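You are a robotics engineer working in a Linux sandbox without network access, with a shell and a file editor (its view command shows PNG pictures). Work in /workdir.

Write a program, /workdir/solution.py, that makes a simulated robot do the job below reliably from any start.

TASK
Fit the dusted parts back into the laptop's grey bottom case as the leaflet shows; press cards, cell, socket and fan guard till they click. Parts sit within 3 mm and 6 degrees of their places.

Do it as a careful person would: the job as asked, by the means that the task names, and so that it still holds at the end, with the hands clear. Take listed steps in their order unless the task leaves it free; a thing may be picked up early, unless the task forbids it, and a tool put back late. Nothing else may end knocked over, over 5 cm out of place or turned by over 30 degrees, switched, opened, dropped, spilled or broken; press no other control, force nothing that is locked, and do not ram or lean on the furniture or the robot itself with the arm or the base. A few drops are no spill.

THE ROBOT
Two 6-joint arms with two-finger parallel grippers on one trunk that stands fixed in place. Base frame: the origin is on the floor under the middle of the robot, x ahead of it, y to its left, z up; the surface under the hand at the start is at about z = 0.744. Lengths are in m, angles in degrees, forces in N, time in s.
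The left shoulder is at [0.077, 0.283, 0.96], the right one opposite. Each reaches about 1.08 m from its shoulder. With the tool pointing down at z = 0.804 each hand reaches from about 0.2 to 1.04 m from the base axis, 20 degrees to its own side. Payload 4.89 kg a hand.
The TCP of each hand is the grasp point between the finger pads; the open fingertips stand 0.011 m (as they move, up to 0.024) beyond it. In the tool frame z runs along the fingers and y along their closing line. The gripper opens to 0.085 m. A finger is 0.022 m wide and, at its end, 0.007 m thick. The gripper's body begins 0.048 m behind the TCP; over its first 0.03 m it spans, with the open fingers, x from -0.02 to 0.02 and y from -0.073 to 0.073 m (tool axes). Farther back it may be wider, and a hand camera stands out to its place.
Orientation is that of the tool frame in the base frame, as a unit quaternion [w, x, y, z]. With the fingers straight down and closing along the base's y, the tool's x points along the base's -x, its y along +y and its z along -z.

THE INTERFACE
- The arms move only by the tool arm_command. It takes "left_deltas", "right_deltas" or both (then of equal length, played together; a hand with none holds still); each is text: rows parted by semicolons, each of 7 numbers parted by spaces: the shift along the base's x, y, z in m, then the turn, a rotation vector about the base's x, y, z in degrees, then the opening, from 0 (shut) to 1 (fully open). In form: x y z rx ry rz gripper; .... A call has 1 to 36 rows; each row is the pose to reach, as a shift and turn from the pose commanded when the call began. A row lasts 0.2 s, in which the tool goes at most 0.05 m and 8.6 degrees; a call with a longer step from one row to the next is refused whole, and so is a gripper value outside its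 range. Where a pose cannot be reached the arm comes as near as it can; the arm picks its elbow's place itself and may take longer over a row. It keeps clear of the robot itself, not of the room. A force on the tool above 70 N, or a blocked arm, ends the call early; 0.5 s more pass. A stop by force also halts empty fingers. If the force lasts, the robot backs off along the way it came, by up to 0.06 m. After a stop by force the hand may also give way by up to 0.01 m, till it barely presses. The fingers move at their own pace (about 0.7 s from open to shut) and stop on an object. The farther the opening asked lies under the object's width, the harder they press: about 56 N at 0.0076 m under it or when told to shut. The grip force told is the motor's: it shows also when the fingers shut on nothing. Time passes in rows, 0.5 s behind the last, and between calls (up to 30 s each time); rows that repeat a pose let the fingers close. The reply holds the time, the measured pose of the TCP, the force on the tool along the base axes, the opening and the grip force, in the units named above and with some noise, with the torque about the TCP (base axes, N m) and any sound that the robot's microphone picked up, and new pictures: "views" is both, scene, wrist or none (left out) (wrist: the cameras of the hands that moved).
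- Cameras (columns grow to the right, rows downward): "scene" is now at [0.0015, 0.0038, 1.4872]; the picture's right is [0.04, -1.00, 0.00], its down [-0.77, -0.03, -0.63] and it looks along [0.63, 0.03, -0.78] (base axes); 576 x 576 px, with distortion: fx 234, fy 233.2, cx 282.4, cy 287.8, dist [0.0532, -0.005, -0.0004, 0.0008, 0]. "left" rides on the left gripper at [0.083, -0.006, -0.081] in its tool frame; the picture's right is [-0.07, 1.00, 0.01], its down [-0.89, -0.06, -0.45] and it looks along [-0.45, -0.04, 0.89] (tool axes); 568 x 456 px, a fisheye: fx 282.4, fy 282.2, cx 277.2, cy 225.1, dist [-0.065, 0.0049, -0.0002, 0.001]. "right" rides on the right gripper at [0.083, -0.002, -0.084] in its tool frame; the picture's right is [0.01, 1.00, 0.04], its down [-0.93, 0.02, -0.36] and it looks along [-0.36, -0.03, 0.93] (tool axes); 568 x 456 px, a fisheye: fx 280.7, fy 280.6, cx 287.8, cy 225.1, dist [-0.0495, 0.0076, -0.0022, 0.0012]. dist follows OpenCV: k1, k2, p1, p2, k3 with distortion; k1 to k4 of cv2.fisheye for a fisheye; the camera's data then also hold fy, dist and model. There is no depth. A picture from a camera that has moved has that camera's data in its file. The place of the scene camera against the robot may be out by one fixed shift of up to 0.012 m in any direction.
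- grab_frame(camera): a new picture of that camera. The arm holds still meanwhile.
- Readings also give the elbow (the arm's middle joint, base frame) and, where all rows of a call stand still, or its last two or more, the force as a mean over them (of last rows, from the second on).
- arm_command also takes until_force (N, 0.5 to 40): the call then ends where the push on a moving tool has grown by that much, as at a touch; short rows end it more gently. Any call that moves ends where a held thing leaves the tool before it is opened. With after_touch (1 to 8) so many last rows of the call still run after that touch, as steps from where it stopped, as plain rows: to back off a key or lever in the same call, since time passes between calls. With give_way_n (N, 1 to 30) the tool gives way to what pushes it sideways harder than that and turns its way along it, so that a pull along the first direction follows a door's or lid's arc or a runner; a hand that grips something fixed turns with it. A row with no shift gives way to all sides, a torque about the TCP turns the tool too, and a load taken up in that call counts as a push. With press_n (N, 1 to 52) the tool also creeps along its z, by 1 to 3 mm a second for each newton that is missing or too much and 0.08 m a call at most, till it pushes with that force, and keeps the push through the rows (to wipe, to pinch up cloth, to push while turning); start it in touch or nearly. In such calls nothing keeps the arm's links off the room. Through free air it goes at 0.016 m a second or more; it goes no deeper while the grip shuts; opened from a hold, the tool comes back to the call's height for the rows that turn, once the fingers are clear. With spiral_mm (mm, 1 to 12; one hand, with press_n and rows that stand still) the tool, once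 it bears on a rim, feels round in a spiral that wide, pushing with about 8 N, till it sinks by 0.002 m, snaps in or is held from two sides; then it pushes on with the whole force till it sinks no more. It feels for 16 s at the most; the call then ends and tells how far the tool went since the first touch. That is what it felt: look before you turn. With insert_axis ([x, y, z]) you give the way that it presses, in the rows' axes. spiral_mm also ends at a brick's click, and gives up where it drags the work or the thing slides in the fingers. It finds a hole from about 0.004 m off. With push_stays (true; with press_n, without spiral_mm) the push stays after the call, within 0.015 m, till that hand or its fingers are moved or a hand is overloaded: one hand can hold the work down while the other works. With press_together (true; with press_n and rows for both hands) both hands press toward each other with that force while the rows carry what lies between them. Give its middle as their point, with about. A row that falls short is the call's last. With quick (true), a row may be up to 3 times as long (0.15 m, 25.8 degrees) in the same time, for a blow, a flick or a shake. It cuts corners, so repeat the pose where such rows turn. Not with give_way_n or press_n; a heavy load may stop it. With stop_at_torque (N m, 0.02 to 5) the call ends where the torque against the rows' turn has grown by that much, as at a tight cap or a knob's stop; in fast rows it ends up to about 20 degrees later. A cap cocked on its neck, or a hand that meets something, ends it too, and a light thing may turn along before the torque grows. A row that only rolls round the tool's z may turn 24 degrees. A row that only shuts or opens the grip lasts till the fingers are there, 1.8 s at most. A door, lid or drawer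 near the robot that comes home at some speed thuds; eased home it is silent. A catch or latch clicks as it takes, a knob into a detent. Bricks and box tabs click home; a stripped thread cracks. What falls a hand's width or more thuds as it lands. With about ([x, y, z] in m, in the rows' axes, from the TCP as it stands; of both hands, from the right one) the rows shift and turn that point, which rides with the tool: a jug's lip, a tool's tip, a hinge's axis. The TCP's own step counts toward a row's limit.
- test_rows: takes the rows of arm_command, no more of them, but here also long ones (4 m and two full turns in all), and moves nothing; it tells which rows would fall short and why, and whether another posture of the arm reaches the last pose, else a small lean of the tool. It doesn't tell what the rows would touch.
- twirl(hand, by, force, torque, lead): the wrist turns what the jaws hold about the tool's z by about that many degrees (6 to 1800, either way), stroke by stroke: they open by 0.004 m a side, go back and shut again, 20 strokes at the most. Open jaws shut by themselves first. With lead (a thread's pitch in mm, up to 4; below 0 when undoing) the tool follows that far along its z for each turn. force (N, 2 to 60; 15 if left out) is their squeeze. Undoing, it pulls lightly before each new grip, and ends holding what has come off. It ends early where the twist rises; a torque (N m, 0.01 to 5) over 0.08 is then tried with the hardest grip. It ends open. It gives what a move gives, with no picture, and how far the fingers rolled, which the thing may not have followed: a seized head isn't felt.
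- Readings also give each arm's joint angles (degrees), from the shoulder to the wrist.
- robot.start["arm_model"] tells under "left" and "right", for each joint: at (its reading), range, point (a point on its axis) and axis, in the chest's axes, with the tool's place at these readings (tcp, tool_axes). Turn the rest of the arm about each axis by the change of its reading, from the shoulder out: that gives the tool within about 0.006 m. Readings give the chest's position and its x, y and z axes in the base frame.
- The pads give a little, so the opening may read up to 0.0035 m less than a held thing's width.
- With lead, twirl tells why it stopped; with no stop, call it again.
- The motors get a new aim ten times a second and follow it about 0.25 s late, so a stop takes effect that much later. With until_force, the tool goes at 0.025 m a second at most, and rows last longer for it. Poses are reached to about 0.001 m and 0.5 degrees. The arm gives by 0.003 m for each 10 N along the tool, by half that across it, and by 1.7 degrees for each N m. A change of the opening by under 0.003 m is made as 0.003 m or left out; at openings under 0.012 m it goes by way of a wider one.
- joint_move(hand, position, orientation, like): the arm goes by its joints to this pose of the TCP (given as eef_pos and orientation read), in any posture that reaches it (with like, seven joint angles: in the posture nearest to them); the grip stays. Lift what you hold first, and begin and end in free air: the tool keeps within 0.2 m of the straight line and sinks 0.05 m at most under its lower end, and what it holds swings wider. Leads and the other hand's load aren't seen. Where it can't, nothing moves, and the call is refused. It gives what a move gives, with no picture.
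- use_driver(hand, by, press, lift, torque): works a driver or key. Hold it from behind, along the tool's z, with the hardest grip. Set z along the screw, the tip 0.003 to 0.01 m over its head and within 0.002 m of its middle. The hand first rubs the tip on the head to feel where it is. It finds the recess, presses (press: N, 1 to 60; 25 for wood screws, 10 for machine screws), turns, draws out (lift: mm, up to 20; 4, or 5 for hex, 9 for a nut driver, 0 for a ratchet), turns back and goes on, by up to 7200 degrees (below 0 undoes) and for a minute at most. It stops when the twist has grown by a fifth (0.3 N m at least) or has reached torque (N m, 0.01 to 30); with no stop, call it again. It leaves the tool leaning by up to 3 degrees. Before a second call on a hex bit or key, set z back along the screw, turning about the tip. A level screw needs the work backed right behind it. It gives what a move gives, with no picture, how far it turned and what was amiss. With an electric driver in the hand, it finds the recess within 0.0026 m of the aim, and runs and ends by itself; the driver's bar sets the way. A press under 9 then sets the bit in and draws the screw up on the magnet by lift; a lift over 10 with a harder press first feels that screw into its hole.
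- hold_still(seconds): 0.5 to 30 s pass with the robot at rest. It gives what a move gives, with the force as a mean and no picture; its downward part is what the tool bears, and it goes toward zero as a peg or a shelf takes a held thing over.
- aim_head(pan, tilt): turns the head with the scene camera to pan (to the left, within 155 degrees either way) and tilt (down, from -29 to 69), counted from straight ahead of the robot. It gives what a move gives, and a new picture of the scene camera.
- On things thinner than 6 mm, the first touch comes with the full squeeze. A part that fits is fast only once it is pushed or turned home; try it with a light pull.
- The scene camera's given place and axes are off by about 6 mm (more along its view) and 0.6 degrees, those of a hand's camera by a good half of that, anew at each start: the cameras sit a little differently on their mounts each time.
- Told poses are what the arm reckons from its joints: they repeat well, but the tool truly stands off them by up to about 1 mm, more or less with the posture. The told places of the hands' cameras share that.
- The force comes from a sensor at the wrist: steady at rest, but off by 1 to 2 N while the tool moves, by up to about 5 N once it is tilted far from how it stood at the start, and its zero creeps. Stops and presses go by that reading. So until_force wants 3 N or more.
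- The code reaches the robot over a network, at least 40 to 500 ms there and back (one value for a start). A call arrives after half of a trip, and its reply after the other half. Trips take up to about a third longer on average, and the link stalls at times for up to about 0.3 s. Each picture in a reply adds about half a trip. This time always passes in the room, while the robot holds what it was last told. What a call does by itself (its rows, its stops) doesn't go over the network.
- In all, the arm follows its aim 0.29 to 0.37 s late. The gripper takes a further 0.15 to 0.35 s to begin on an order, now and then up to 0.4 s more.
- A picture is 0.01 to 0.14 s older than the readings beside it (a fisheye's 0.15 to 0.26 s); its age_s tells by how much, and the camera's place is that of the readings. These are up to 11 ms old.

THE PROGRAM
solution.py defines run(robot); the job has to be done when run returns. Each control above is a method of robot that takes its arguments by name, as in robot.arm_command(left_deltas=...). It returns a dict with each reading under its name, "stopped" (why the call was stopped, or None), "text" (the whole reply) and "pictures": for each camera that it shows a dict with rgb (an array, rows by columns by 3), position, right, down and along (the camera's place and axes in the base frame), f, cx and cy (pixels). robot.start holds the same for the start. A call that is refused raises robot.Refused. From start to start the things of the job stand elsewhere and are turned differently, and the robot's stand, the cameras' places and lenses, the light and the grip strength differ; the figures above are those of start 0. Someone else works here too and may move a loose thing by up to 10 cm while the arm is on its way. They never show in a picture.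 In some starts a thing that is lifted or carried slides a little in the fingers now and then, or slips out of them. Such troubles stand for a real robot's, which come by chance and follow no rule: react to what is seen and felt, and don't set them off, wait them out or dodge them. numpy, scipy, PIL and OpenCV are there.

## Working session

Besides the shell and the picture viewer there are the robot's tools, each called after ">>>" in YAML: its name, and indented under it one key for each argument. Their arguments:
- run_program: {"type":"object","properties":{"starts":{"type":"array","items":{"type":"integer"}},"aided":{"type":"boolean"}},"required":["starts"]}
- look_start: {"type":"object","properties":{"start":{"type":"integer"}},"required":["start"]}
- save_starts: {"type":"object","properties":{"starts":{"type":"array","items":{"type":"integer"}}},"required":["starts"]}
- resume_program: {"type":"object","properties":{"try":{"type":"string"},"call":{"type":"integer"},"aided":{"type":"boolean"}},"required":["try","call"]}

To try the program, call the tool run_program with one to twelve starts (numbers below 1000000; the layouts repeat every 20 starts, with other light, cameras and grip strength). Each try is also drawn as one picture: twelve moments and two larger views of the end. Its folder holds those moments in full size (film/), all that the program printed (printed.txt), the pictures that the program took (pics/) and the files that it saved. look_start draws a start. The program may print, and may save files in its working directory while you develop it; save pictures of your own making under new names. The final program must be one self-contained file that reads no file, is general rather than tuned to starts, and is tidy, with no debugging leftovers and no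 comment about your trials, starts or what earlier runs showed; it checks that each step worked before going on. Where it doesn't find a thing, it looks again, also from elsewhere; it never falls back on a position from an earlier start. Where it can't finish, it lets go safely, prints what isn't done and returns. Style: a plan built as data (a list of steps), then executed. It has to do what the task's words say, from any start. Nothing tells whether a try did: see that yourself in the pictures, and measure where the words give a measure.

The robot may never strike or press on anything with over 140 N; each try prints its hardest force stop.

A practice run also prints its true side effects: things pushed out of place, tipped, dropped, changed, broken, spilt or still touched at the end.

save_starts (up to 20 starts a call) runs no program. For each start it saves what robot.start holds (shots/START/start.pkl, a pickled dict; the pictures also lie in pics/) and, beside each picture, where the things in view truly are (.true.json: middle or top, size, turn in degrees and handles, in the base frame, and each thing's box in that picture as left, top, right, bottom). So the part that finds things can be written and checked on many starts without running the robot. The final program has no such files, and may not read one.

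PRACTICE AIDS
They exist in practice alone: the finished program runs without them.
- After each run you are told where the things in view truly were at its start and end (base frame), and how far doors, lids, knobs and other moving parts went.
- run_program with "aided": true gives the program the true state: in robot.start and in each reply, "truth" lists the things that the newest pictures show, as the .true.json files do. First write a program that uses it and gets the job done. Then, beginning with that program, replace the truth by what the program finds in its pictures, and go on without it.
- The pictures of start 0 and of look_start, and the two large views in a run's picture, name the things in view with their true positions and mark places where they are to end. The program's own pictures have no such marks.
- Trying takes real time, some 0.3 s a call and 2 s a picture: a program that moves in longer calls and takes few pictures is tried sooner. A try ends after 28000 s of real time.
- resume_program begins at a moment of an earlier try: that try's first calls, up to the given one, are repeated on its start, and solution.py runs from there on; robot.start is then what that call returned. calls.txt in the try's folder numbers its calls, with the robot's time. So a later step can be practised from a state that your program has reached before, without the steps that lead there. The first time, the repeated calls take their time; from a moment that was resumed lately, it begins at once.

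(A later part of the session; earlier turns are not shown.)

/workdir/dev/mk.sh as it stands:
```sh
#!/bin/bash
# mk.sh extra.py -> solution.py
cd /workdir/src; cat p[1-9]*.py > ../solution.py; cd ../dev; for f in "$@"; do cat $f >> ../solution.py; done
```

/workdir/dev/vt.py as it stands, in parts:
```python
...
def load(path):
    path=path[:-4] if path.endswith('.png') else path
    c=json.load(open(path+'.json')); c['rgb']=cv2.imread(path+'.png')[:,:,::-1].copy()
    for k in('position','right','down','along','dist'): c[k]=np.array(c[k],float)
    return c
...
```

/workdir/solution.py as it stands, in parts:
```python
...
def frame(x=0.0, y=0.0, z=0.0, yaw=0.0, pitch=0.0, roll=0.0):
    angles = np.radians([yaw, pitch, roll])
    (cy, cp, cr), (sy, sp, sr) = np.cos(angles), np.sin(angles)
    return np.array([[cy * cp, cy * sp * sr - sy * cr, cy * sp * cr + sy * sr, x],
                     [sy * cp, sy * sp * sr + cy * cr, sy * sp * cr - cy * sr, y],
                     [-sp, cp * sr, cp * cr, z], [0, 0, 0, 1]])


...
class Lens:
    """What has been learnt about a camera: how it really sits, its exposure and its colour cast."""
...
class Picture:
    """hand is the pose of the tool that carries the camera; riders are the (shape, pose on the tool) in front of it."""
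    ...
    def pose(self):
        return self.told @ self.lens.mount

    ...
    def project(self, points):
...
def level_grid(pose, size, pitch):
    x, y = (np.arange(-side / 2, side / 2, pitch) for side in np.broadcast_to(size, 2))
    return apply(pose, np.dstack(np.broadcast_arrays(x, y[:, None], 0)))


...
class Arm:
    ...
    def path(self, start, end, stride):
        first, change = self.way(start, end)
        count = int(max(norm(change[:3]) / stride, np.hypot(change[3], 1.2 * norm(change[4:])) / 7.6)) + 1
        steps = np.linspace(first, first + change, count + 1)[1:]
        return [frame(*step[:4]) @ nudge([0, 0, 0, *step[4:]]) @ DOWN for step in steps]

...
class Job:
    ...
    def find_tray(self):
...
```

```bash
cd /workdir/src; sed -n 331,640p p7*.py
```

```text
    def awkwardness(self, arm, tool, opening):
        """What speaks against working with the tool at this pose; infinite if the arm can't."""
        camera_height = apply(tool, arm.camera)[2] - self.case[2, 3]
        if camera_height < 36 or tool[2, 2] > -0.2 or not arm.reaches(raised(tool, 30)):
            return np.inf
        if arm.posture(tool).wrist_height < self.case[2, 3] + 95:
            return np.inf
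        cost = np.interp(camera_height, (36, 50, 100), (60, 25, 0)) + self.intrusion(apply(tool, arm.hull(opening))) / 3
        for snag in self.snags:
            apart, leaned = norm((tool - snag)[:2, 3]), norm((tool - snag)[:3, 2])
            if apart < 40 and abs(tool[:3, 1] @ snag[:3, 1]) > 0.9:
                cost += 10 + 40 * np.exp(-(apart / 7) ** 2 - (leaned / 0.3) ** 2)
        return cost

    def best_hold(self, sighting, goal, ground, lowest, best):
        """The hold that best suits both where the part lies and the goal, as (cost, hold), unless the one given costs less."""
        part, pose = sighting.part, sighting.pose
        ways = [(grip.cost + 0.7 * max(abs(lean) - grip.lean, 3 * (grip.lean - abs(lean))) + 6 * abs(cant) + 5 * abs(share),
                 grip, lean, share * grip.play, cant)
                for grip in part.grips for lean in range(-60, 61, 4) for cant in (0, -3, 3, -6, 6)
                for share in ((0, -0.5, 0.5, -1, 1) if grip.play else (0,))]
        for least, grip, lean, slide, cant in sorted(ways, key=lambda way: way[0]):
            if least >= lowest:
                break
            square, canted = grip.tool(lean, slide), grip.tool(lean, slide, cant)
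            if abs((goal @ square)[2, 1]) > 0.2:
                continue
            stand = ground.overlap(apply(goal @ square, hand_room(grip.width, RELEASE_GAP)))
            for taking in (turn @ canted for turn in part.like_turns):
                short = ground.overlap(apply(pose @ taking, hand_room(grip.width, FINGER_GAP)))
                cramped = least + 5 * stand + 8 * short + 70 * (short > grip.spare_depth(lean) - 0.3)
                for arm, flip in itertools.product(self.arms, (frame(), frame(yaw=180))) if cramped < lowest else ():
                    ends = pose @ taking @ flip, raised(goal @ square @ flip, stand)
                    cost = cramped + 3 * (arm is not self.arm) + sum(self.awkwardness(arm, end, grip.width) for end in ends)
                    if cost < lowest:
                        cost += (norm(arm.way(arm.pose, ends[0])[1]) + norm(arm.way(*ends)[1])) / 100
                    if cost < lowest:
                        best, lowest = Hold(arm, grip, lean, taking @ flip, square @ flip, goal, short, stand), cost
        return lowest, best

    def choose(self, sighting, ground, seat, stopover):
        """How to take the part: to its seat if that goes well, else to the stopover, rolling it if it has fallen over."""
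        part, yaws, stopover = sighting.part, stopover.yaws, self.case @ frame(stopover.x, stopover.y)
        rolled = (ground.resting(part, stopover @ frame(yaw=yaw, roll=part.roll)) for yaw in yaws)
        cost, hold = np.inf, None
        for goal in rolled if part.roll else [seat]:
            cost, hold = self.best_hold(sighting, goal, ground, cost, hold)
        goal = ground.resting(part, stopover @ frame(yaw=180 if part.roll else 0))
        if all(norm(offset(goal, sighting.pose @ turn)) > 25 for turn in part.like_turns):
            cost, hold = self.best_hold(sighting, goal, ground, cost - 50, hold)
        if hold is None:
            raise Trouble("it is out of reach")
        return hold

    # Handling a part

    def near_case(self, sighting):
        places = apply(inv(self.case) @ sighting.pose, sighting.part.surround)
        return np.any(np.all(abs(places[:, :2]) < CASE_SIZE / 2 + 4, 1))

    def draw_clear(self, sighting, ground):
        """Draws a hemmed-in part to where the fingers have room. Tells whether it did."""
        part, pose = sighting.part, sighting.pose
        sole = apply(pose, np.linspace(part.hull[[0, 2, 6, 4]], part.hull[[2, 6, 4, 0]], 40).reshape(-1, 3) * 0.95)
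        rooms = [apply(pose @ grip.tool(), hand_room(grip.width, 2 * FINGER_GAP)) + (0, 0, grip.spare_depth(grip.lean))
                 for grip in part.grips]
        roomy = [(x, y, 0) for x, y in [(0, 0)] + ring(8, 12) + ring(16, 12) + ring(28, 24)
                 if any(ground.overlap(room + (x, y, 0)) < 0.5 for room in rooms)]
        shift = next((shift for shift in roomy if ground.overlap(np.vstack(np.linspace(sole, sole + shift, 15))) < 1.5), None)
        if shift is None or (0, 0, 0) in roomy:
            return False
        self.touch(on_top(part.height), pose)
        self.arm.move(frame(*shift) @ self.arm.pose, stride=2, press_n=4)
        self.arm.move(raised(self.arm.pose, 18), stride=6)
        return True

    def came_along(self, before, after, covers):
        """Whether the case or the mainboard shows in its place in the first picture and not in the second."""
        for host, pose in [(CASE, self.case), *(entry for entry in self.fitted_besides(CASE) if entry[0] is MAINBOARD)]:
            _, scores, counts = zip(*(fit(host, pose, [picture], (1, 1, 0.1, 0.02, 0.02, 0.3), 4,
                                          [*covers, *self.fitted_besides(host)]) for picture in (before, after)))
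            if min(counts) > 80 and scores[1] < 0.8 * scores[0] - 0.09:
                return True
        return False

    def pick(self, sighting, hold):
        """Grips the part and lifts it. Gives its pose on the tool."""
        arm, width, pose = hold.arm, hold.grip.width, sighting.pose
        self.use(arm)
        pictures = self.approach(pose @ hold.taking, arm.hull(width + FINGER_GAP), opening=width + FINGER_GAP)
        pose, score, _ = fit(sighting.part, pose, pictures, (1.5, 1.5, 1, 0.7, 0.7, 3), 7)
        if score < min(0.45, 0.6 * sighting.clarity):
            raise Trouble("it has been moved")
        goal = pose @ hold.taking
        self.snags.append(goal)
        arm.move(pose @ raised(hold.taking, 14))
        for _ in range(3):
            if arm.move(goal, stride=2.5, until_force=4) or (arm.pose - goal)[2, 3] < 0.6:
                break
        if (arm.pose - goal)[2, 3] > max(hold.grip.spare_depth(hold.lean), hold.short + 1.2):
            raise Trouble("something is in the fingers' way")
        arm.move(opening=width - (LIGHT_SQUEEZE if sighting.part.height < 4 else FIRM_SQUEEZE))
        if not -3.6 < arm.width - width < 1.5:
            raise Trouble("the fingers missed it")
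        error = offset(goal, arm.pose) * (1, 0, 1, 0, 1, 0)
        if arm.move(raised(arm.pose, 15), stride=5, until_force=15) or arm.move(opening=width - FIRM_SQUEEZE) or not arm.holding:
            raise Trouble("it didn't come up")
        covers = [(sighting.part, pose), (sighting.part, raised(pose, 15))]
        if self.near_case(sighting) and self.came_along(pictures[-1], arm.picture(), covers):
            raise Trouble("the fingers have caught hold of the laptop as well")
        self.snags.pop()
        return inv(hold.carrying @ nudge(error))

    def in_hand(self, part, hold, held, pictures):
        """The part's pose on the tool. It may have slid, sunk or swung between the fingers."""
        pictures, tip = [picture.in_tool_frame() for picture in pictures], frame(z=fingertip(hold.grip.width))
        sag = 2 if part.radius > 60 else 0.7
        pose, score, count = fit(part, held, pictures, (0.7, 0.25, 0.25, sag, 2 * sag, 0.7), 6, pivot=tip)
        if score < 0.5 or norm(offset(held, pose) / (1, 1, 1, 2, 2, 2)) > 1:
            slips = [tip @ frame(x, 0, z, 0, swing) @ inv(tip) for x in (0, -4, 4) for z in (0, 2) for swing in (0, -12, 12)]
            other = best_fit(fit(part, slip @ held, pictures, (3, 0.25, 1.5, sag, 6, 0.7), 8, pivot=tip) for slip in slips)
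            pose, score, count = other if other[1] > score + 0.06 else (pose, score, count)
        if score < 0.3 and count > 50:
            raise Trouble("it has shifted in the fingers")
        return pose

    def lower(self, goal):
        """Comes straight down towards the goal till something is touched. Tells how high over it that was."""
        if not self.arm.move(raised(goal, 10), stride=5, until_force=6):
            self.arm.move(raised(goal, -3), stride=1.3, until_force=4)
        return (self.arm.pose - goal)[2, 3]

    def place(self, step, hold, held, hull):
        """Sets the part into its seat, feeling round for it where it comes down on a pin or bracket."""
        arm, seat, stops = hold.arm, hold.goal, []
        for feelers in (FEELERS[:1], FEELERS):
            pictures = self.approach(arm.eased(seat @ inv(held), seat[:3, 3]), hull, stride=30)
            held = self.in_hand(step.part, hold, held, pictures)
            for picture in pictures:
                picture.riders.append((step.part, held))
            seat = self.seat(step, pictures)
            goal = arm.eased(seat @ inv(held), seat[:3, 3])
            for shift in feelers:
                height = self.lower(frame(*shift) @ goal)
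                if height < max(step.slack, hold.stand + 1.5) or not arm.holding:
                    return
                stops.append((height, frame(*shift) @ goal))
                arm.move(raised(arm.pose, 4))
        self.lower(cheapest(stops))

    def set_down(self):
        """Lowers what the hand holds till it is borne by something."""
        arm = self.arm
        if arm.holding:
            arm.move(raised(arm.pose, self.case[2, 3] + TABLE_TOP - arm.pose[2, 3]), stride=2, until_force=4)

    def let_go(self):
        self.arm.move(opening=self.arm.width + RELEASE_GAP)
        self.arm.move(raised(self.arm.pose, 18), stride=6)

    def transfer(self, step, sighting):
        """Moves the part. If it went to its seat, gives the tool's pose on it, else None."""
        seat, ground = self.case @ step.in_case, Ground(self.case, self.done)
        ground.add_foam(sighting)
        self.drawn = not self.drawn and ground.bed(sighting.part, sighting.pose) == 0 and self.draw_clear(sighting, ground)
        if self.drawn:
            return None
        hold = self.choose(sighting, ground, seat, step.stopover)
        held = self.pick(sighting, hold)
        hull = np.vstack([hold.arm.hull(hold.grip.width), apply(held, sighting.part.hull)])
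        for arm in self.arms:
            arm.clicked = False
        try:
            if hold.goal is seat:
                self.place(step, hold, held, hull)
            else:
                self.travel(self.aloft(hold.goal @ inv(held), hull), hull, stride=30)
                self.set_down()
        finally:
            self.last_seen = hold.arm.pose @ held
        self.let_go()
        return hold.carrying if hold.goal is seat else None

    def check(self, step, tool):
        """Looks at the part in its seat. Gives its pose and the seat's."""
        part, expected = step.part, self.case @ step.in_case
        pictures = self.approach(expected @ tool, self.arm.hull(WIDE), opening=WIDE)
        seat = self.seat(step, pictures, [(part, expected)])
        pose, score, _ = fit(part, seat, pictures, (3, 3, 3, 3, 3, 4), 7)
        if score < 0.5:
            pose, score, _ = measure(part, seat, pictures)
        if score < 0.42 or not (part.press or part.test(pose, pictures)):
            raise Trouble("it isn't in its seat")
        return pose, seat

    def touch(self, places, pose):
        """Sets the fingertips down on a part, at the one of its places that is easiest to reach."""
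        options = []
        for arm, grip, flip, lean in itertools.product(self.arms, places, (0, 180), range(-20, 21, 4)):
            goal = levelled(pose) @ grip.tool(lean) @ frame(yaw=flip)
            effort = abs(lean) + 8 * (arm is not self.arm) + norm(arm.way(arm.pose, goal)[1]) / 100
            options.append((effort + self.awkwardness(arm, goal, grip.width) / 2, (arm, grip, goal)))
        arm, grip, goal = cheapest(options)
        self.use(arm)
        self.travel(raised(goal, 6), arm.hull(grip.width), opening=grip.width, rest=2)
        arm.move(raised(goal, -9), stride=2, until_force=4)

    def bed_board(self):
        """Rubs the mainboard back down over its pins if it has been seen to stand on one."""
        if self.board_lifted:
            self.board_lifted = False
            self.touch([Grip(HEAT_SINK, 90)], raised(self.case @ PLAN[0].in_case, 6))
            circles = ring(2, 8) + ring(3.5, 12) + [(0, 0)]
            self.arm.move(*(frame(*shift) @ self.arm.pose for shift in circles), press_n=7)
            self.arm.move(raised(self.arm.pose, 18), stride=6)

    def press(self, part, pose):
        """Pushes down on the part, harder bit by bit, till it clicks."""
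        self.touch(part.press, pose)
        arm, pushed = self.arm, np.zeros(3)
        while not arm.clicked and arm.force[2] < 55 and pushed[2] > -40:
            push = np.r_[np.clip(arm.force[:2] * 0.15, -1, 1), -3 if arm.force[2] < 42 else -1.5]
            pushed += push
            stopped = arm.move(frame(*push) @ arm.pose)
            if stopped and "left the tool" not in stopped:
                break
        arm.move(frame(*-pushed) @ arm.pose, frame(*-pushed) @ raised(arm.pose, 12), stride=8)

    def clicked(self):
        return any(arm.clicked for arm in self.arms)

    def finish(self, step, tool):
        """Checks the part in its seat, and presses it home if it is one that clicks."""
        if step.part.press and self.clicked():
            return
        pose, seat = self.check(step, tool)
        if not step.sits(pose, seat, 1.5 if step.part.press else 1):
            raise Trouble("it doesn't sit right")
        if step.part.press:
            self.press(step.part, pose)
            if not self.clicked():
                raise Trouble("it didn't click")

    def attempt(self, step, sighting):
        """One go at bringing the part home. Tells whether it is."""
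        self.last_seen, upright = sighting.pose, sighting.part is step.part
        if upright and not step.part.press and step.sits(sighting.pose, self.case @ step.in_case):
            return True
        tool = self.transfer(step, sighting)
        if tool is not None:
            self.finish(step, tool)
        return tool is not None

    def carry_out(self, step):
        self.last_seen, self.snags = None, []
        if step in self.done:
            self.done.remove(step)
            self.last_seen = self.case @ step.in_case
        for _ in range(ATTEMPTS):
            try:
                self.follow_case()
                if self.case_lost:
                    break
                self.bed_board()
                sighting = self.find(step)
                if sighting is None:
                    print(f"The {step.part.name} isn't to be seen.")
                    break
                if self.attempt(step, sighting):
                    self.done.append(step)
                    return
            except Trouble as trouble:
                print(f"The {step.part.name}: {trouble}.")
                self.set_down()
                self.let_go()
        raise Trouble(f"the {step.part.name} couldn't be fitted")

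    def review(self):
        """Looks over the finished case. Gives the steps whose parts no longer seem to sit right."""
        pictures = [self.look(spot, 180, 0) for spot in apply(self.case, corners((0, -10, 0), 200, 110))]
        doubtful = []
        for step in (step for step in PLAN if step.loose):
            seat = self.seat(step, pictures)
            pose, score, _ = fit(step.part, seat, pictures, (3, 3, 1, 1, 1, 4), 7, self.fitted_besides(step.part))
            if score < 0.35 or not step.sits(pose, seat, 1.35):
                doubtful.append(step)
        self.bed_board()
        return doubtful


def run(robot):
    job = Job(robot)
    try:
        job.prepare()
        for step in PLAN:
            job.carry_out(step)
        for step in job.review():
            job.carry_out(step)
    except Trouble as trouble:
        print(f"Stopped: {trouble}. Not fitted:", ", ".join(step.part.name for step in PLAN if step not in job.done))
    job.arm.park()
```

```bash
cd /workdir; ls runs | tail -14; for d in runs/062*; do echo == $d; grep -v '^   ' $d/printed.txt | head -20; done
```

```text
061_start2105
061_start2113
062_start166
062_start2008
062_start2027
062_start2042
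062_start2043
062_start2055
062_start2070
062_start2081
062_start2112
062_start2114
062_start2116
062_start2117
== runs/062_start166
The wireless card: stopped in row 6 (left hand): the held thing left the tool; the commanded pose is now the measured one.
The disk: it didn't come up.
== runs/062_start2008
== runs/062_start2027
== runs/062_start2042
== runs/062_start2043
The heat pipe: it didn't come up.
The disk: it didn't come up.
== runs/062_start2055
== runs/062_start2070
== runs/062_start2081
The fan: it has been moved.
The speaker: stopped in row 6 (right hand): the held thing left the tool; the commanded pose is now the measured one.
== runs/062_start2112
The memory card: it didn't come up.
The battery: stopped in row 5 (right hand): the held thing left the tool; the commanded pose is now the measured one.
== runs/062_start2114
== runs/062_start2116
== runs/062_start2117
The cell: stopped in row 9 (left hand): the held thing left the tool; the commanded pose is now the measured one.
```

```bash
cd /workdir; for s in 166 2043 2112; do echo == $s; grep -B7 -A2 "didn't come up" runs/062_start$s/log.txt | sed -e "s/{'stops so far.*//" | cut -c1-230; done
```

```text
== 166
 FIND disk at [267. -20.  -1.] tilt 0
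 CHOOSE r w4 lean 0 slide 0
  fit pick disk pics [181, 182] moved -0.16 0.29 0.12 0.26 -0.05 0.04 score 0.84 n 302
   mv t1075 r {} z 793.7 err 0.21 -0.21 0.37 | 0.27 0.17 0.01 F [-0.6  0.9 -0.1] w 10.4 g 0  
   mv t1077 r {'until_force': 4} z 778.5 err -0.15 0.16 -0.83 | -0.14 -0.29 0.01 F [-0.5  0.8  0.1] w 10.4 g 0  
   mv t1079 r {'opening': -3.0} z 778.5 err 0.00 -0.10 0.00 | 0.00 0.00 0.00 F [-0.3  0.6 -0.2] w 4.0 g 69  
   mv t1080 r {'until_force': 15} z 793.3 err -0.30 0.00 -0.20 | 0.00 0.00 0.00 F [-0.2  0.8 -0.5] w 0.0 g 52 stopped in row 4 (right hand): the held thing left the tool; the commanded pose is now the measured one 
 TROUBLE attempt it didn't come up
   mv t1082 r {'opening': 4.0} z 793.4 err 0.10 0.00 0.10 | 0.00 0.00 0.00 F [-0.2  1.  -0.7] w 4.0 g 0  
   mv t1083 r {} z 811.5 err 0.20 0.10 0.10 | 0.00 0.00 0.00 F [-0.6  0.7 -0.4] w 4.0 g 0  
== 2043
 FIND heat pipe at [-320.  -71.   -6.] tilt 2
 CHOOSE r w14 lean -8 slide 0 stand1.9
  fit pick heat pipe pics [67, 68] moved -0.29 0.20 1.11 0.03 1.16 -0.39 score 0.66 n 279
   mv t386 r {} z 789.8 err -0.27 -0.13 -0.25 | -0.21 -0.15 -0.50 F [-0.4 -0.4  0.3] w 20.1 g 0  
   mv t388 r {'until_force': 4} z 775.9 err -0.40 -0.17 -0.15 | -0.14 -0.10 0.08 F [-0.6  0.3  0.8] w 19.6 g 0  
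   mv t390 r {'opening': 7.0} z 776.3 err 0.30 0.00 0.40 | 0.00 0.32 0.02 F [-0.6  0.5  2.6] w 13.9 g 47  
   mv t391 r {'until_force': 15} z 790.9 err -0.10 0.30 -0.40 | -0.00 0.16 0.01 F [-0.9 -0.1 -0.3] w 0.0 g 0 stopped in row 4 (right hand): the held thing left the tool; the commanded pose is now the measured one 
 TROUBLE attempt it didn't come up
   mv t393 r {'opening': 4.0} z 790.8 err 0.00 0.00 -0.10 | 0.00 0.00 0.00 F [-1.   0.3 -0.8] w 3.6 g 0  
   mv t395 r {} z 809.3 err -0.10 0.20 0.50 | 0.00 -0.16 -0.01 F [ 0.2  0.2 -0.1] w 3.6 g 0  
--
 CHOOSE r w4 lean 0 slide 0
  fit pick disk pics [135, 136] moved -0.12 0.10 0.17 0.03 0.08 0.07 score 0.84 n 306
   mv t842 r {} z 797.8 err -0.15 -0.47 -0.16 | 0.12 0.07 -0.17 F [ 0.5  0.8 -0.1] w 10.4 g 0  
   mv t844 r {'until_force': 4} z 785.1 err 0.06 0.93 1.14 | 0.12 -0.39 0.29 F [0.  0.5 0.2] w 10.4 g 0  
   mv t845 r {'until_force': 4} z 782.9 err 0.06 -0.07 -1.06 | -0.45 0.08 -0.17 F [0.9 1.  0.5] w 10.4 g 0  
   mv t846 r {'opening': -3.0} z 782.9 err 0.00 0.00 0.00 | 0.00 0.11 -0.00 F [1.  0.7 0.7] w 4.1 g 75  
   mv t848 r {'until_force': 15} z 798.2 err -0.30 -0.20 0.30 | -0.00 -0.11 0.00 F [ 0.   0.4 -0.2] w 0.0 g 63 stopped in row 4 (right hand): the held thing left the tool; the commanded pose is now the measured one 
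 TROUBLE attempt it didn't come up
   mv t850 r {'opening': 4.0} z 798.1 err 0.00 0.00 -0.10 | 0.00 0.00 0.00 F [ 0.   0.5 -0.3] w 4.1 g 0  
   mv t851 r {} z 815.9 err 0.10 0.20 -0.20 | 0.00 0.00 0.00 F [-0.3  0.   0.5] w 4.1 g 0  
== 2112
 CHOOSE l w68 lean -24 slide 0 stand0.6
  fit pick memory card pics [88, 89] moved 0.16 -0.15 0.64 0.00 0.12 -0.04 score 0.70 n 434
   mv t558 l {} z 782.3 err 0.05 0.06 0.58 | 0.01 -0.19 0.18 F [-0.1 -0.1  0.6] w 74.5 g 0  
   mv t560 l {'until_force': 4} z 767.4 err 0.14 0.19 -0.32 | 0.01 -0.19 0.18 F [0.2 0.1 0.8] w 74.5 g 0  
   mv t561 l {'opening': 65.2} z 767.7 err 0.30 -0.40 0.30 | -0.09 -0.03 -0.46 F [ 1.2 -1.9  1.4] w 67.7 g 12  
   mv t563 l {'until_force': 15} z 782.4 err -0.40 0.20 -0.30 | 0.09 0.01 -0.13 F [0.3 0.  0.4] w 65.3 g 0  
   mv t565 l {'opening': 61.0} z 782.6 err 0.10 0.00 0.20 | 0.00 0.00 0.00 F [-0.1 -0.1  0.4] w 61.2 g 0  
 TROUBLE attempt it didn't come up
   mv t566 l {'opening': 65.2} z 782.6 err 0.00 -0.10 0.00 | 0.00 0.00 0.00 F [-0.1  0.1  0.5] w 65.3 g 0  
   mv t568 l {} z 800.9 err -0.30 0.10 0.30 | 0.00 0.00 0.00 F [ 0.2 -0.2  0.7] w 65.3 g 0  
```

```bash
cd /workdir; ls shots | tr '\n' ' '; ls shots/2000 shots/2000/pics; ls v | head -50; ls runs/062_start166 | head; cat shots/2000/pics/*scene.true.json | head -c 1500
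```

```text
0 1 10 1006 1026 1046 106 1066 1086 11 1106 1126 1146 1166 1186 12 1206 1226 1246 1266 1286 13 1306 14 141 146 15 16 166 17 18 19 2 2000 2001 2002 2003 2004 2005 2006 2007 2008 2009 2010 2011 2012 2013 2014 2015 2016 2017 2018 2019 2020 2021 2022 2023 2024 2025 2026 2027 2028 2029 2030 2031 2032 2033 2034 2035 2036 2037 2038 2039 2040 2041 2042 2043 2044 2045 2046 2047 2048 2049 2050 2051 2052 2053 2054 2055 2056 2057 2058 2059 2060 2061 2062 2063 2064 2065 2066 2067 2068 2069 2070 2071 2072 2073 2074 2075 2076 2077 2078 2079 2080 2081 2082 2083 2084 2085 2086 2087 2088 2089 2090 2091 2092 2093 2094 2095 2096 2097 2098 2099 2100 2101 2102 2103 2104 2105 2106 2107 2108 2109 2110 2111 2112 2113 2114 2115 2116 2117 2118 2119 3 4 5 6 7 8 9 shots/2000:
pics
start.pkl

shots/2000/pics:
000_left.json
000_left.png
000_left.true.json
000_right.json
000_right.png
000_right.true.json
000_scene.json
000_scene.png
000_scene.true.json
a.png
b.png
c.png
l1.png
l2.png
l3.png
leaf.png
mask_left.png
mask_right.png
sc.png
sc2.png
calls.txt
film
film.png
fits.pkl
log.txt
pics
pics.pkl
printed.txt
solution.py
state_0.pkl
{"time_s": 0.0, "things": [{"name": "dusted mainboard", "centre": [0.717, 0.294, 0.767], "size": [0.19, 0.11, 0.015], "yaw": -172.0, "tilt": 6, "foot_top_z": [0.75, 0.784], "box": [205, 267, 243, 305]}, {"name": "laptop processor", "centre": [0.631, 0.192, 0.76], "size": [0.035, 0.035, 0.004], "yaw": 100.0, "tilt": 0, "foot_top_z": [0.758, 0.762], "box": [244, 301, 256, 310]}, {"name": "copper heat pipe", "centre": [0.732, 0.393, 0.757], "size": [0.125, 0.064, 0.014], "yaw": 87.0, "tilt": 0, "foot_top_z": [0.75, 0.763], "box": [179, 272, 209, 290]}, {"name": "laptop fan", "centre": [0.648, 0.409, 0.755], "size": [0.054, 0.054, 0.01], "yaw": 168.0, "tilt": 0, "foot_top_z":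 [0.75, 0.76], "box": [175, 290, 198, 307]}, {"name": "laptop battery", "centre": [0.903, -0.225, 0.756], "size": [0.2, 0.054, 0.012], "yaw": 92.0, "tilt": 0, "foot_top_z": [0.75, 0.762], "box": [344, 251, 400, 265]}, {"name": "laptop disk", "centre": [0.818, -0.19, 0.763], "size": [0.1, 0.07, 0.019], "yaw": 85.0, "tilt": 0, "foot_top_z": [0.754, 0.773], "box": [350, 264, 379, 281]}, {"name": "laptop speaker", "centre": [0.724, -0.155, 0.755], "size": [0.056, 0.016, 0.011], "yaw": -141.0, "tilt": 0, "foot_top_z": [0.75, 0.761], "box": [349, 285, 364, 298]}, {"name": "laptop speaker", "centre": [0.663, -0.26, 0.755], "size": [0.056, 0.016, 0.011], "yaw": -64.0, "tilt": 0, "foot_top_z": [0.75, 0.761], "box": [382, 302, 400, 312]}, {"name": "port board", "centre": [0.815, -0.306, 0.762], "size": [0.036, 0.062, 0
```

View /workdir/start0/pics/000_scene.png

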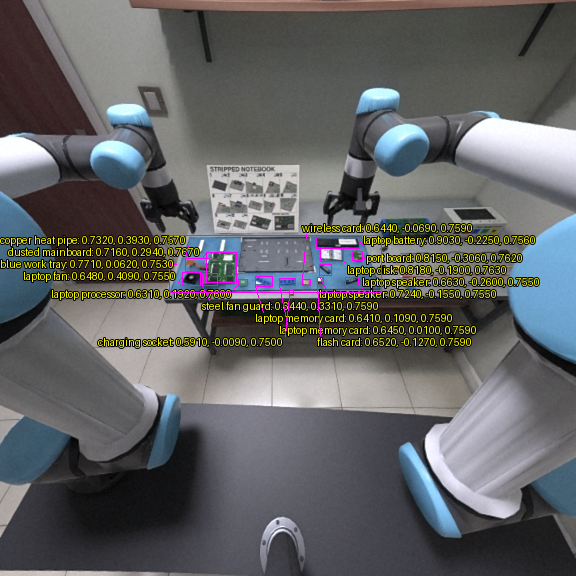

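View /workdir/v/leaf.png

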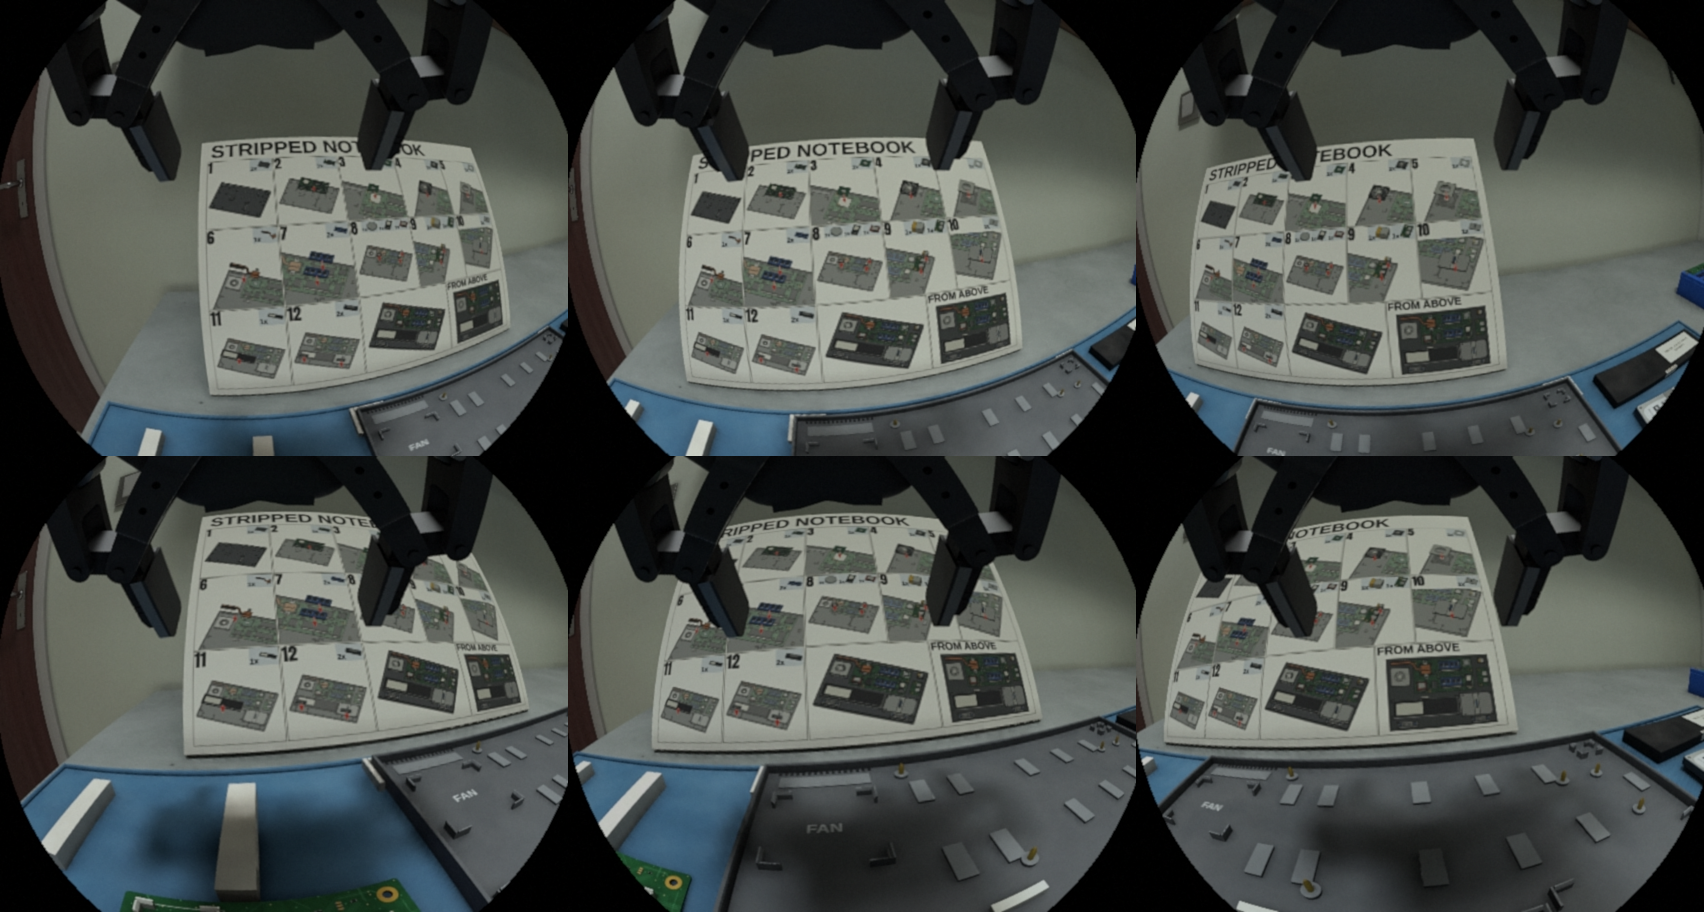

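View /workdir/v/l1.png

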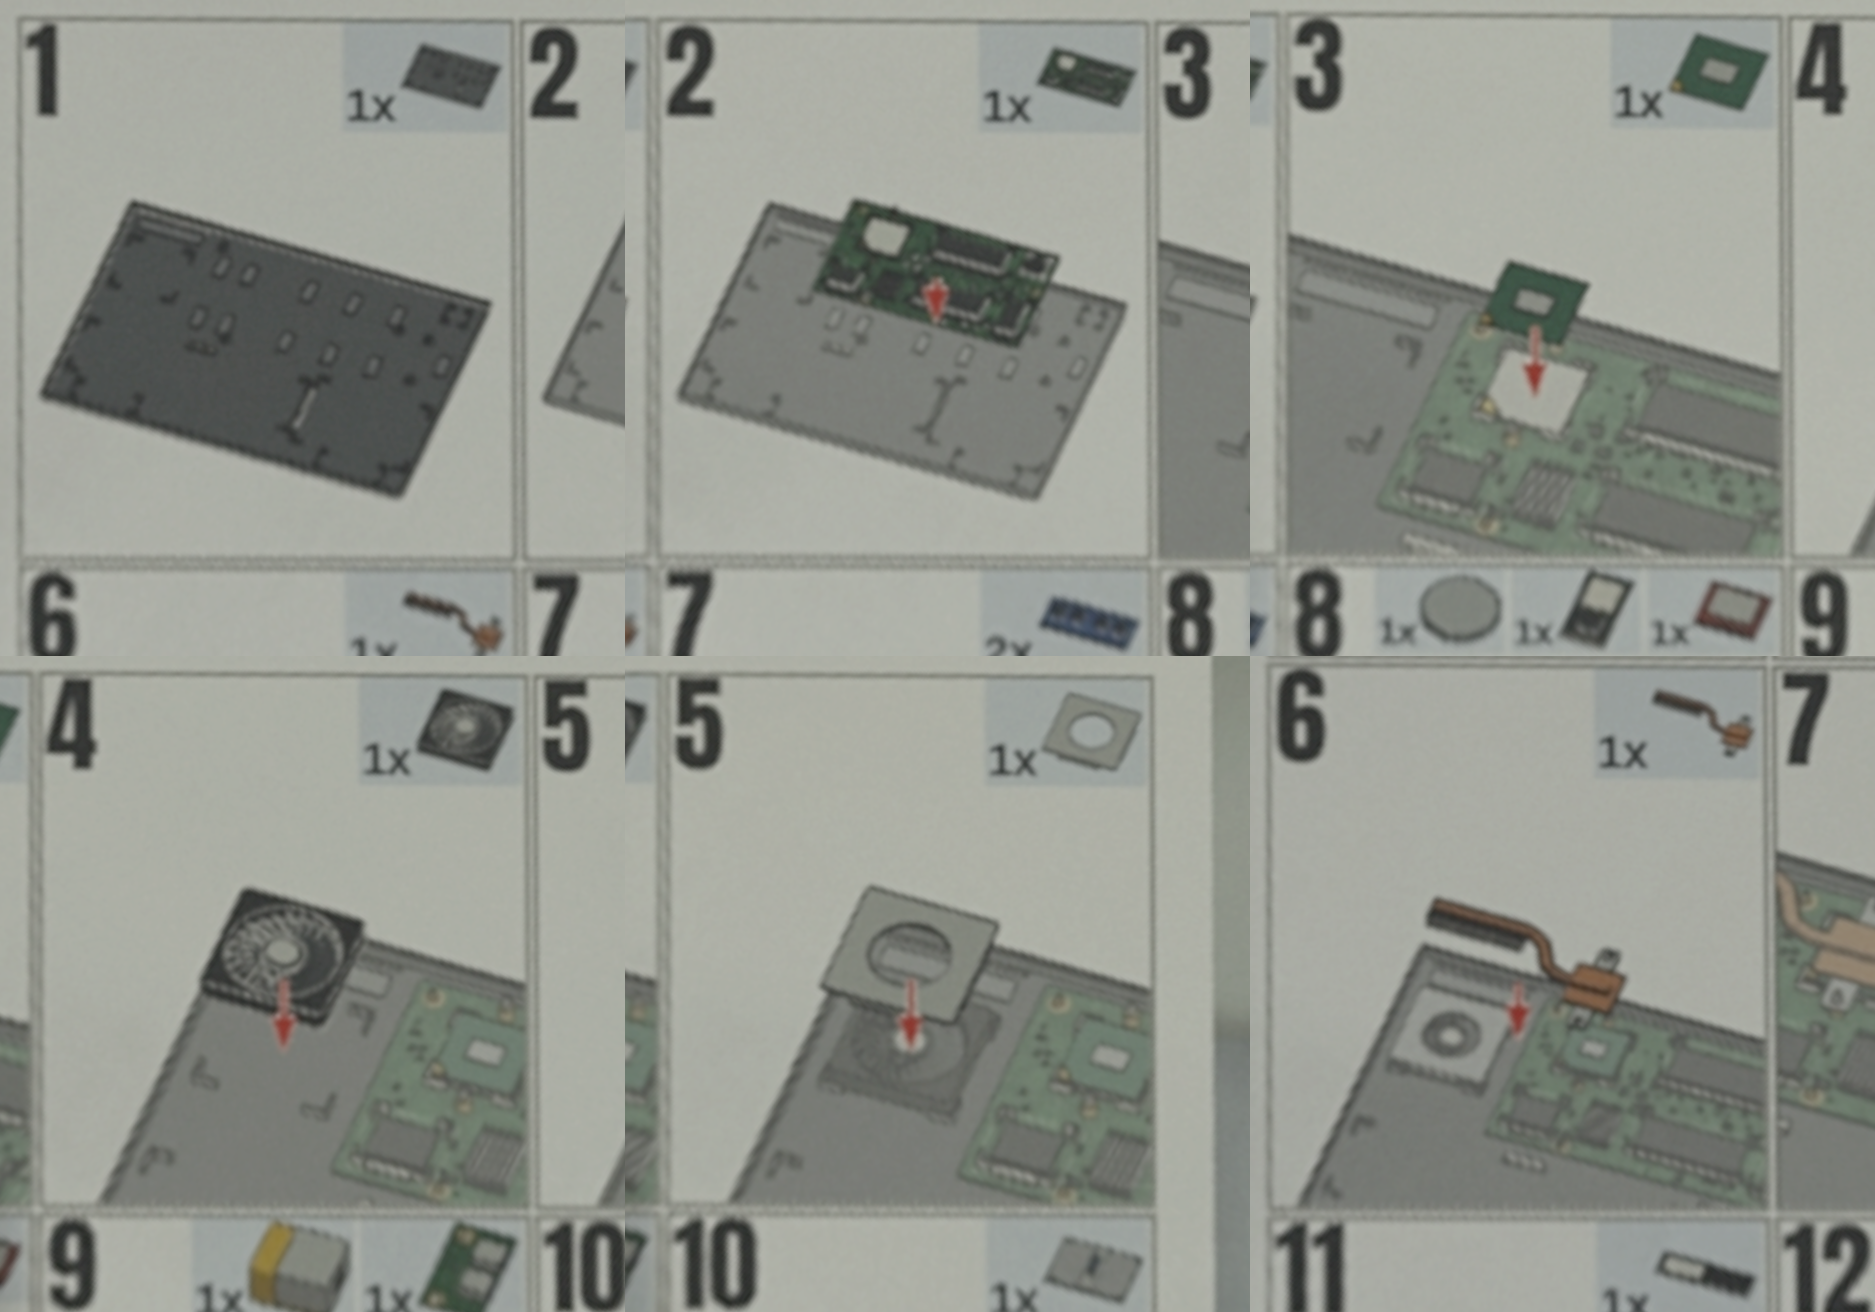

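```bash
cd /workdir/dev; cat > t55.py <<'E'
import json,cv2,numpy as np
tiles=[]
for s in list(range(2000,2020))+[2025,2047,2069,2091]:
    im=cv2.imread(f'/workdir/shots/{s}/pics/000_scene.png')
    c=json.load(open(f'/workdir/shots/{s}/pics/000_scene.json'))
    t=[x for x in json.load(open(f'/workdir/shots/{s}/pics/000_scene.true.json'))['things'] if 'tray' in x['name']][0]
    yaw=np.radians(t['yaw']); 
    a=np.array([np.cos(yaw),np.sin(yaw),0]); 
    if a[1]>0:a=-a
    b=np.array([-a[1],a[0],0])
    up=b*np.sin(np.radians(20))+np.array([0,0,np.cos(np.radians(20))])
    o=np.array(t['centre'])+b*0.2
    X,Y=np.meshgrid(np.linspace(-.33,.33,330),np.linspace(.40,-.04,220))
    P=o+X[...,None]*a+Y[...,None]*up-np.array(c['position'])
    x=P@np.array(c['right'])/(P@np.array(c['along']));y=P@np.array(c['down'])/(P@np.array(c['along']))
    r=x*x+y*y;k=c['dist'];g=1+k[0]*r+k[1]*r*r
    T=cv2.remap(im,np.float32(x*g*c['f']+c['cx']),np.float32(y*g*c['f']+c['cy']),cv2.INTER_CUBIC)
    cv2.putText(T,str(s),(2,14),0,.5,(0,0,255),1)
    tiles.append(T)
cv2.imwrite('/workdir/v/a.png',np.vstack([np.hstack(tiles[i:i+4]) for i in range(0,24,4)]))
E
python t55.py
```

```text
Traceback (most recent call last):
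  File "/workdir/dev/t55.py", line 6, in <module>
    t=[x for x in json.load(open(f'/workdir/shots/{s}/pics/000_scene.true.json'))['things'] if 'tray' in x['name']][0]
      ~~~~~~~~~~~~~~~~~~~~~~~~~~~~~~~~~~~~~~~~~~~~~~~~~~~~~~~~~~~~~~~~~~~~~~~~~~~~~~~~~~~~~~~~~~~~~~~~~~~~~~~~~~~~~^^^
IndexError: list index out of range
```

View /workdir/v/a.png

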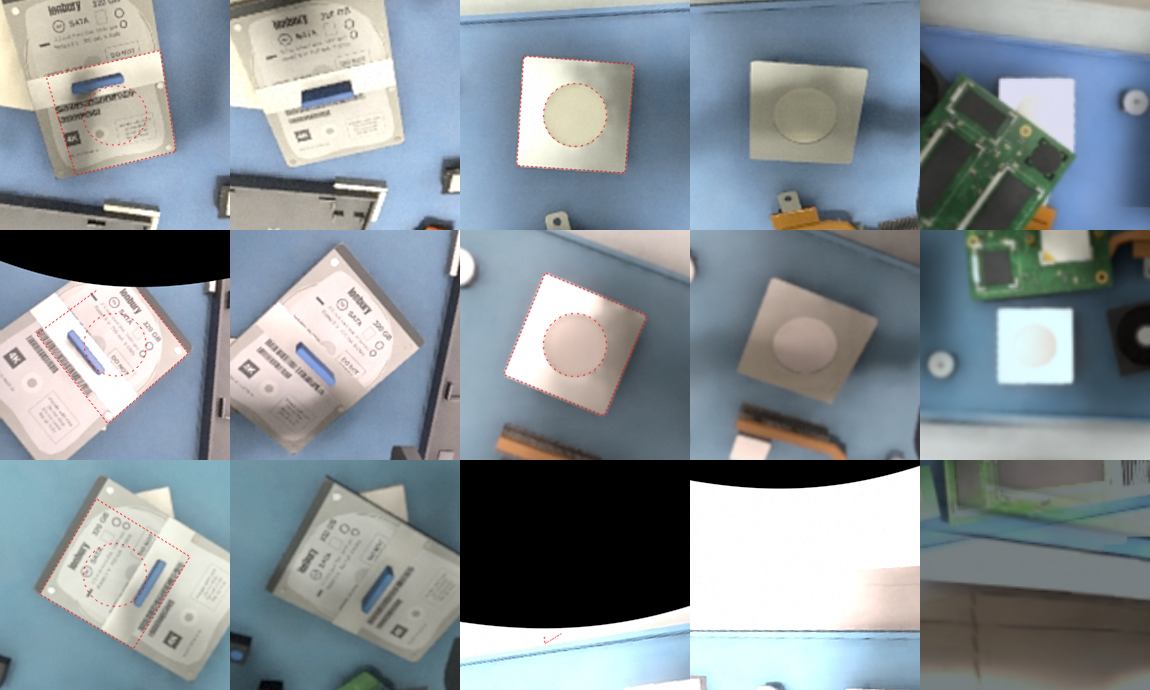

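```bash
cd /workdir/dev; python - <<'E'
s=open('t55.py').read()
s=s.replace("for s in list(range(2000,2020))+[2025,2047,2069,2091]:","for s in range(2000,2060):")
s=s.replace("if 'tray' in x['name']][0]","if 'tray' in x['name']]\n    if not t: continue\n    t=t[0]")
open('t55.py','w').write(s)
E
python t55.py && echo ok
```

```text
Traceback (most recent call last):
  File "/workdir/dev/t55.py", line 22, in <module>
    cv2.imwrite('/workdir/v/a.png',np.vstack([np.hstack(tiles[i:i+4]) for i in range(0,24,4)]))
                                              ~~~~~~~~~^^^^^^^^^^^^^^
ValueError: need at least one array to concatenate
```

View /workdir/v/a.png

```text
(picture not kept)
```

```bash
cd /workdir/dev; ./mk.sh; cat > t55.py <<'E'
import sys,pickle,types
sys.path.insert(0,'/workdir')
from solution import *
tiles=[]
for s in list(range(2000,2020))+[2025,2047,2069,2091]:
    st=pickle.load(open(f'/workdir/shots/{s}/start.pkl','rb'))
    job=Job.__new__(Job); job.robot=types.SimpleNamespace(start=st)
    try: pose=job.find_tray()
    except Exception as e: print(s,e); tiles.append(np.zeros((220,330,3),np.uint8)); continue
    p=Picture(st['pictures']['scene'],Lens())
    g=level_grid(pose@frame(0,180,0,0,0,65)@frame(0,170,0),(660,440),2)[::-1]
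    px=np.float32(p.project(g))
    T=cv2.remap(p.rgb,px[...,0],px[...,1],cv2.INTER_CUBIC)[...,::-1].copy()
    cv2.putText(T,str(s),(2,14),0,.5,(0,0,255),1)
    tiles.append(T)
cv2.imwrite('/workdir/v/a.png',np.vstack([np.hstack(tiles[i:i+4]) for i in range(0,24,4)]))
E
python t55.py && echo ok
```

```text
ok
```

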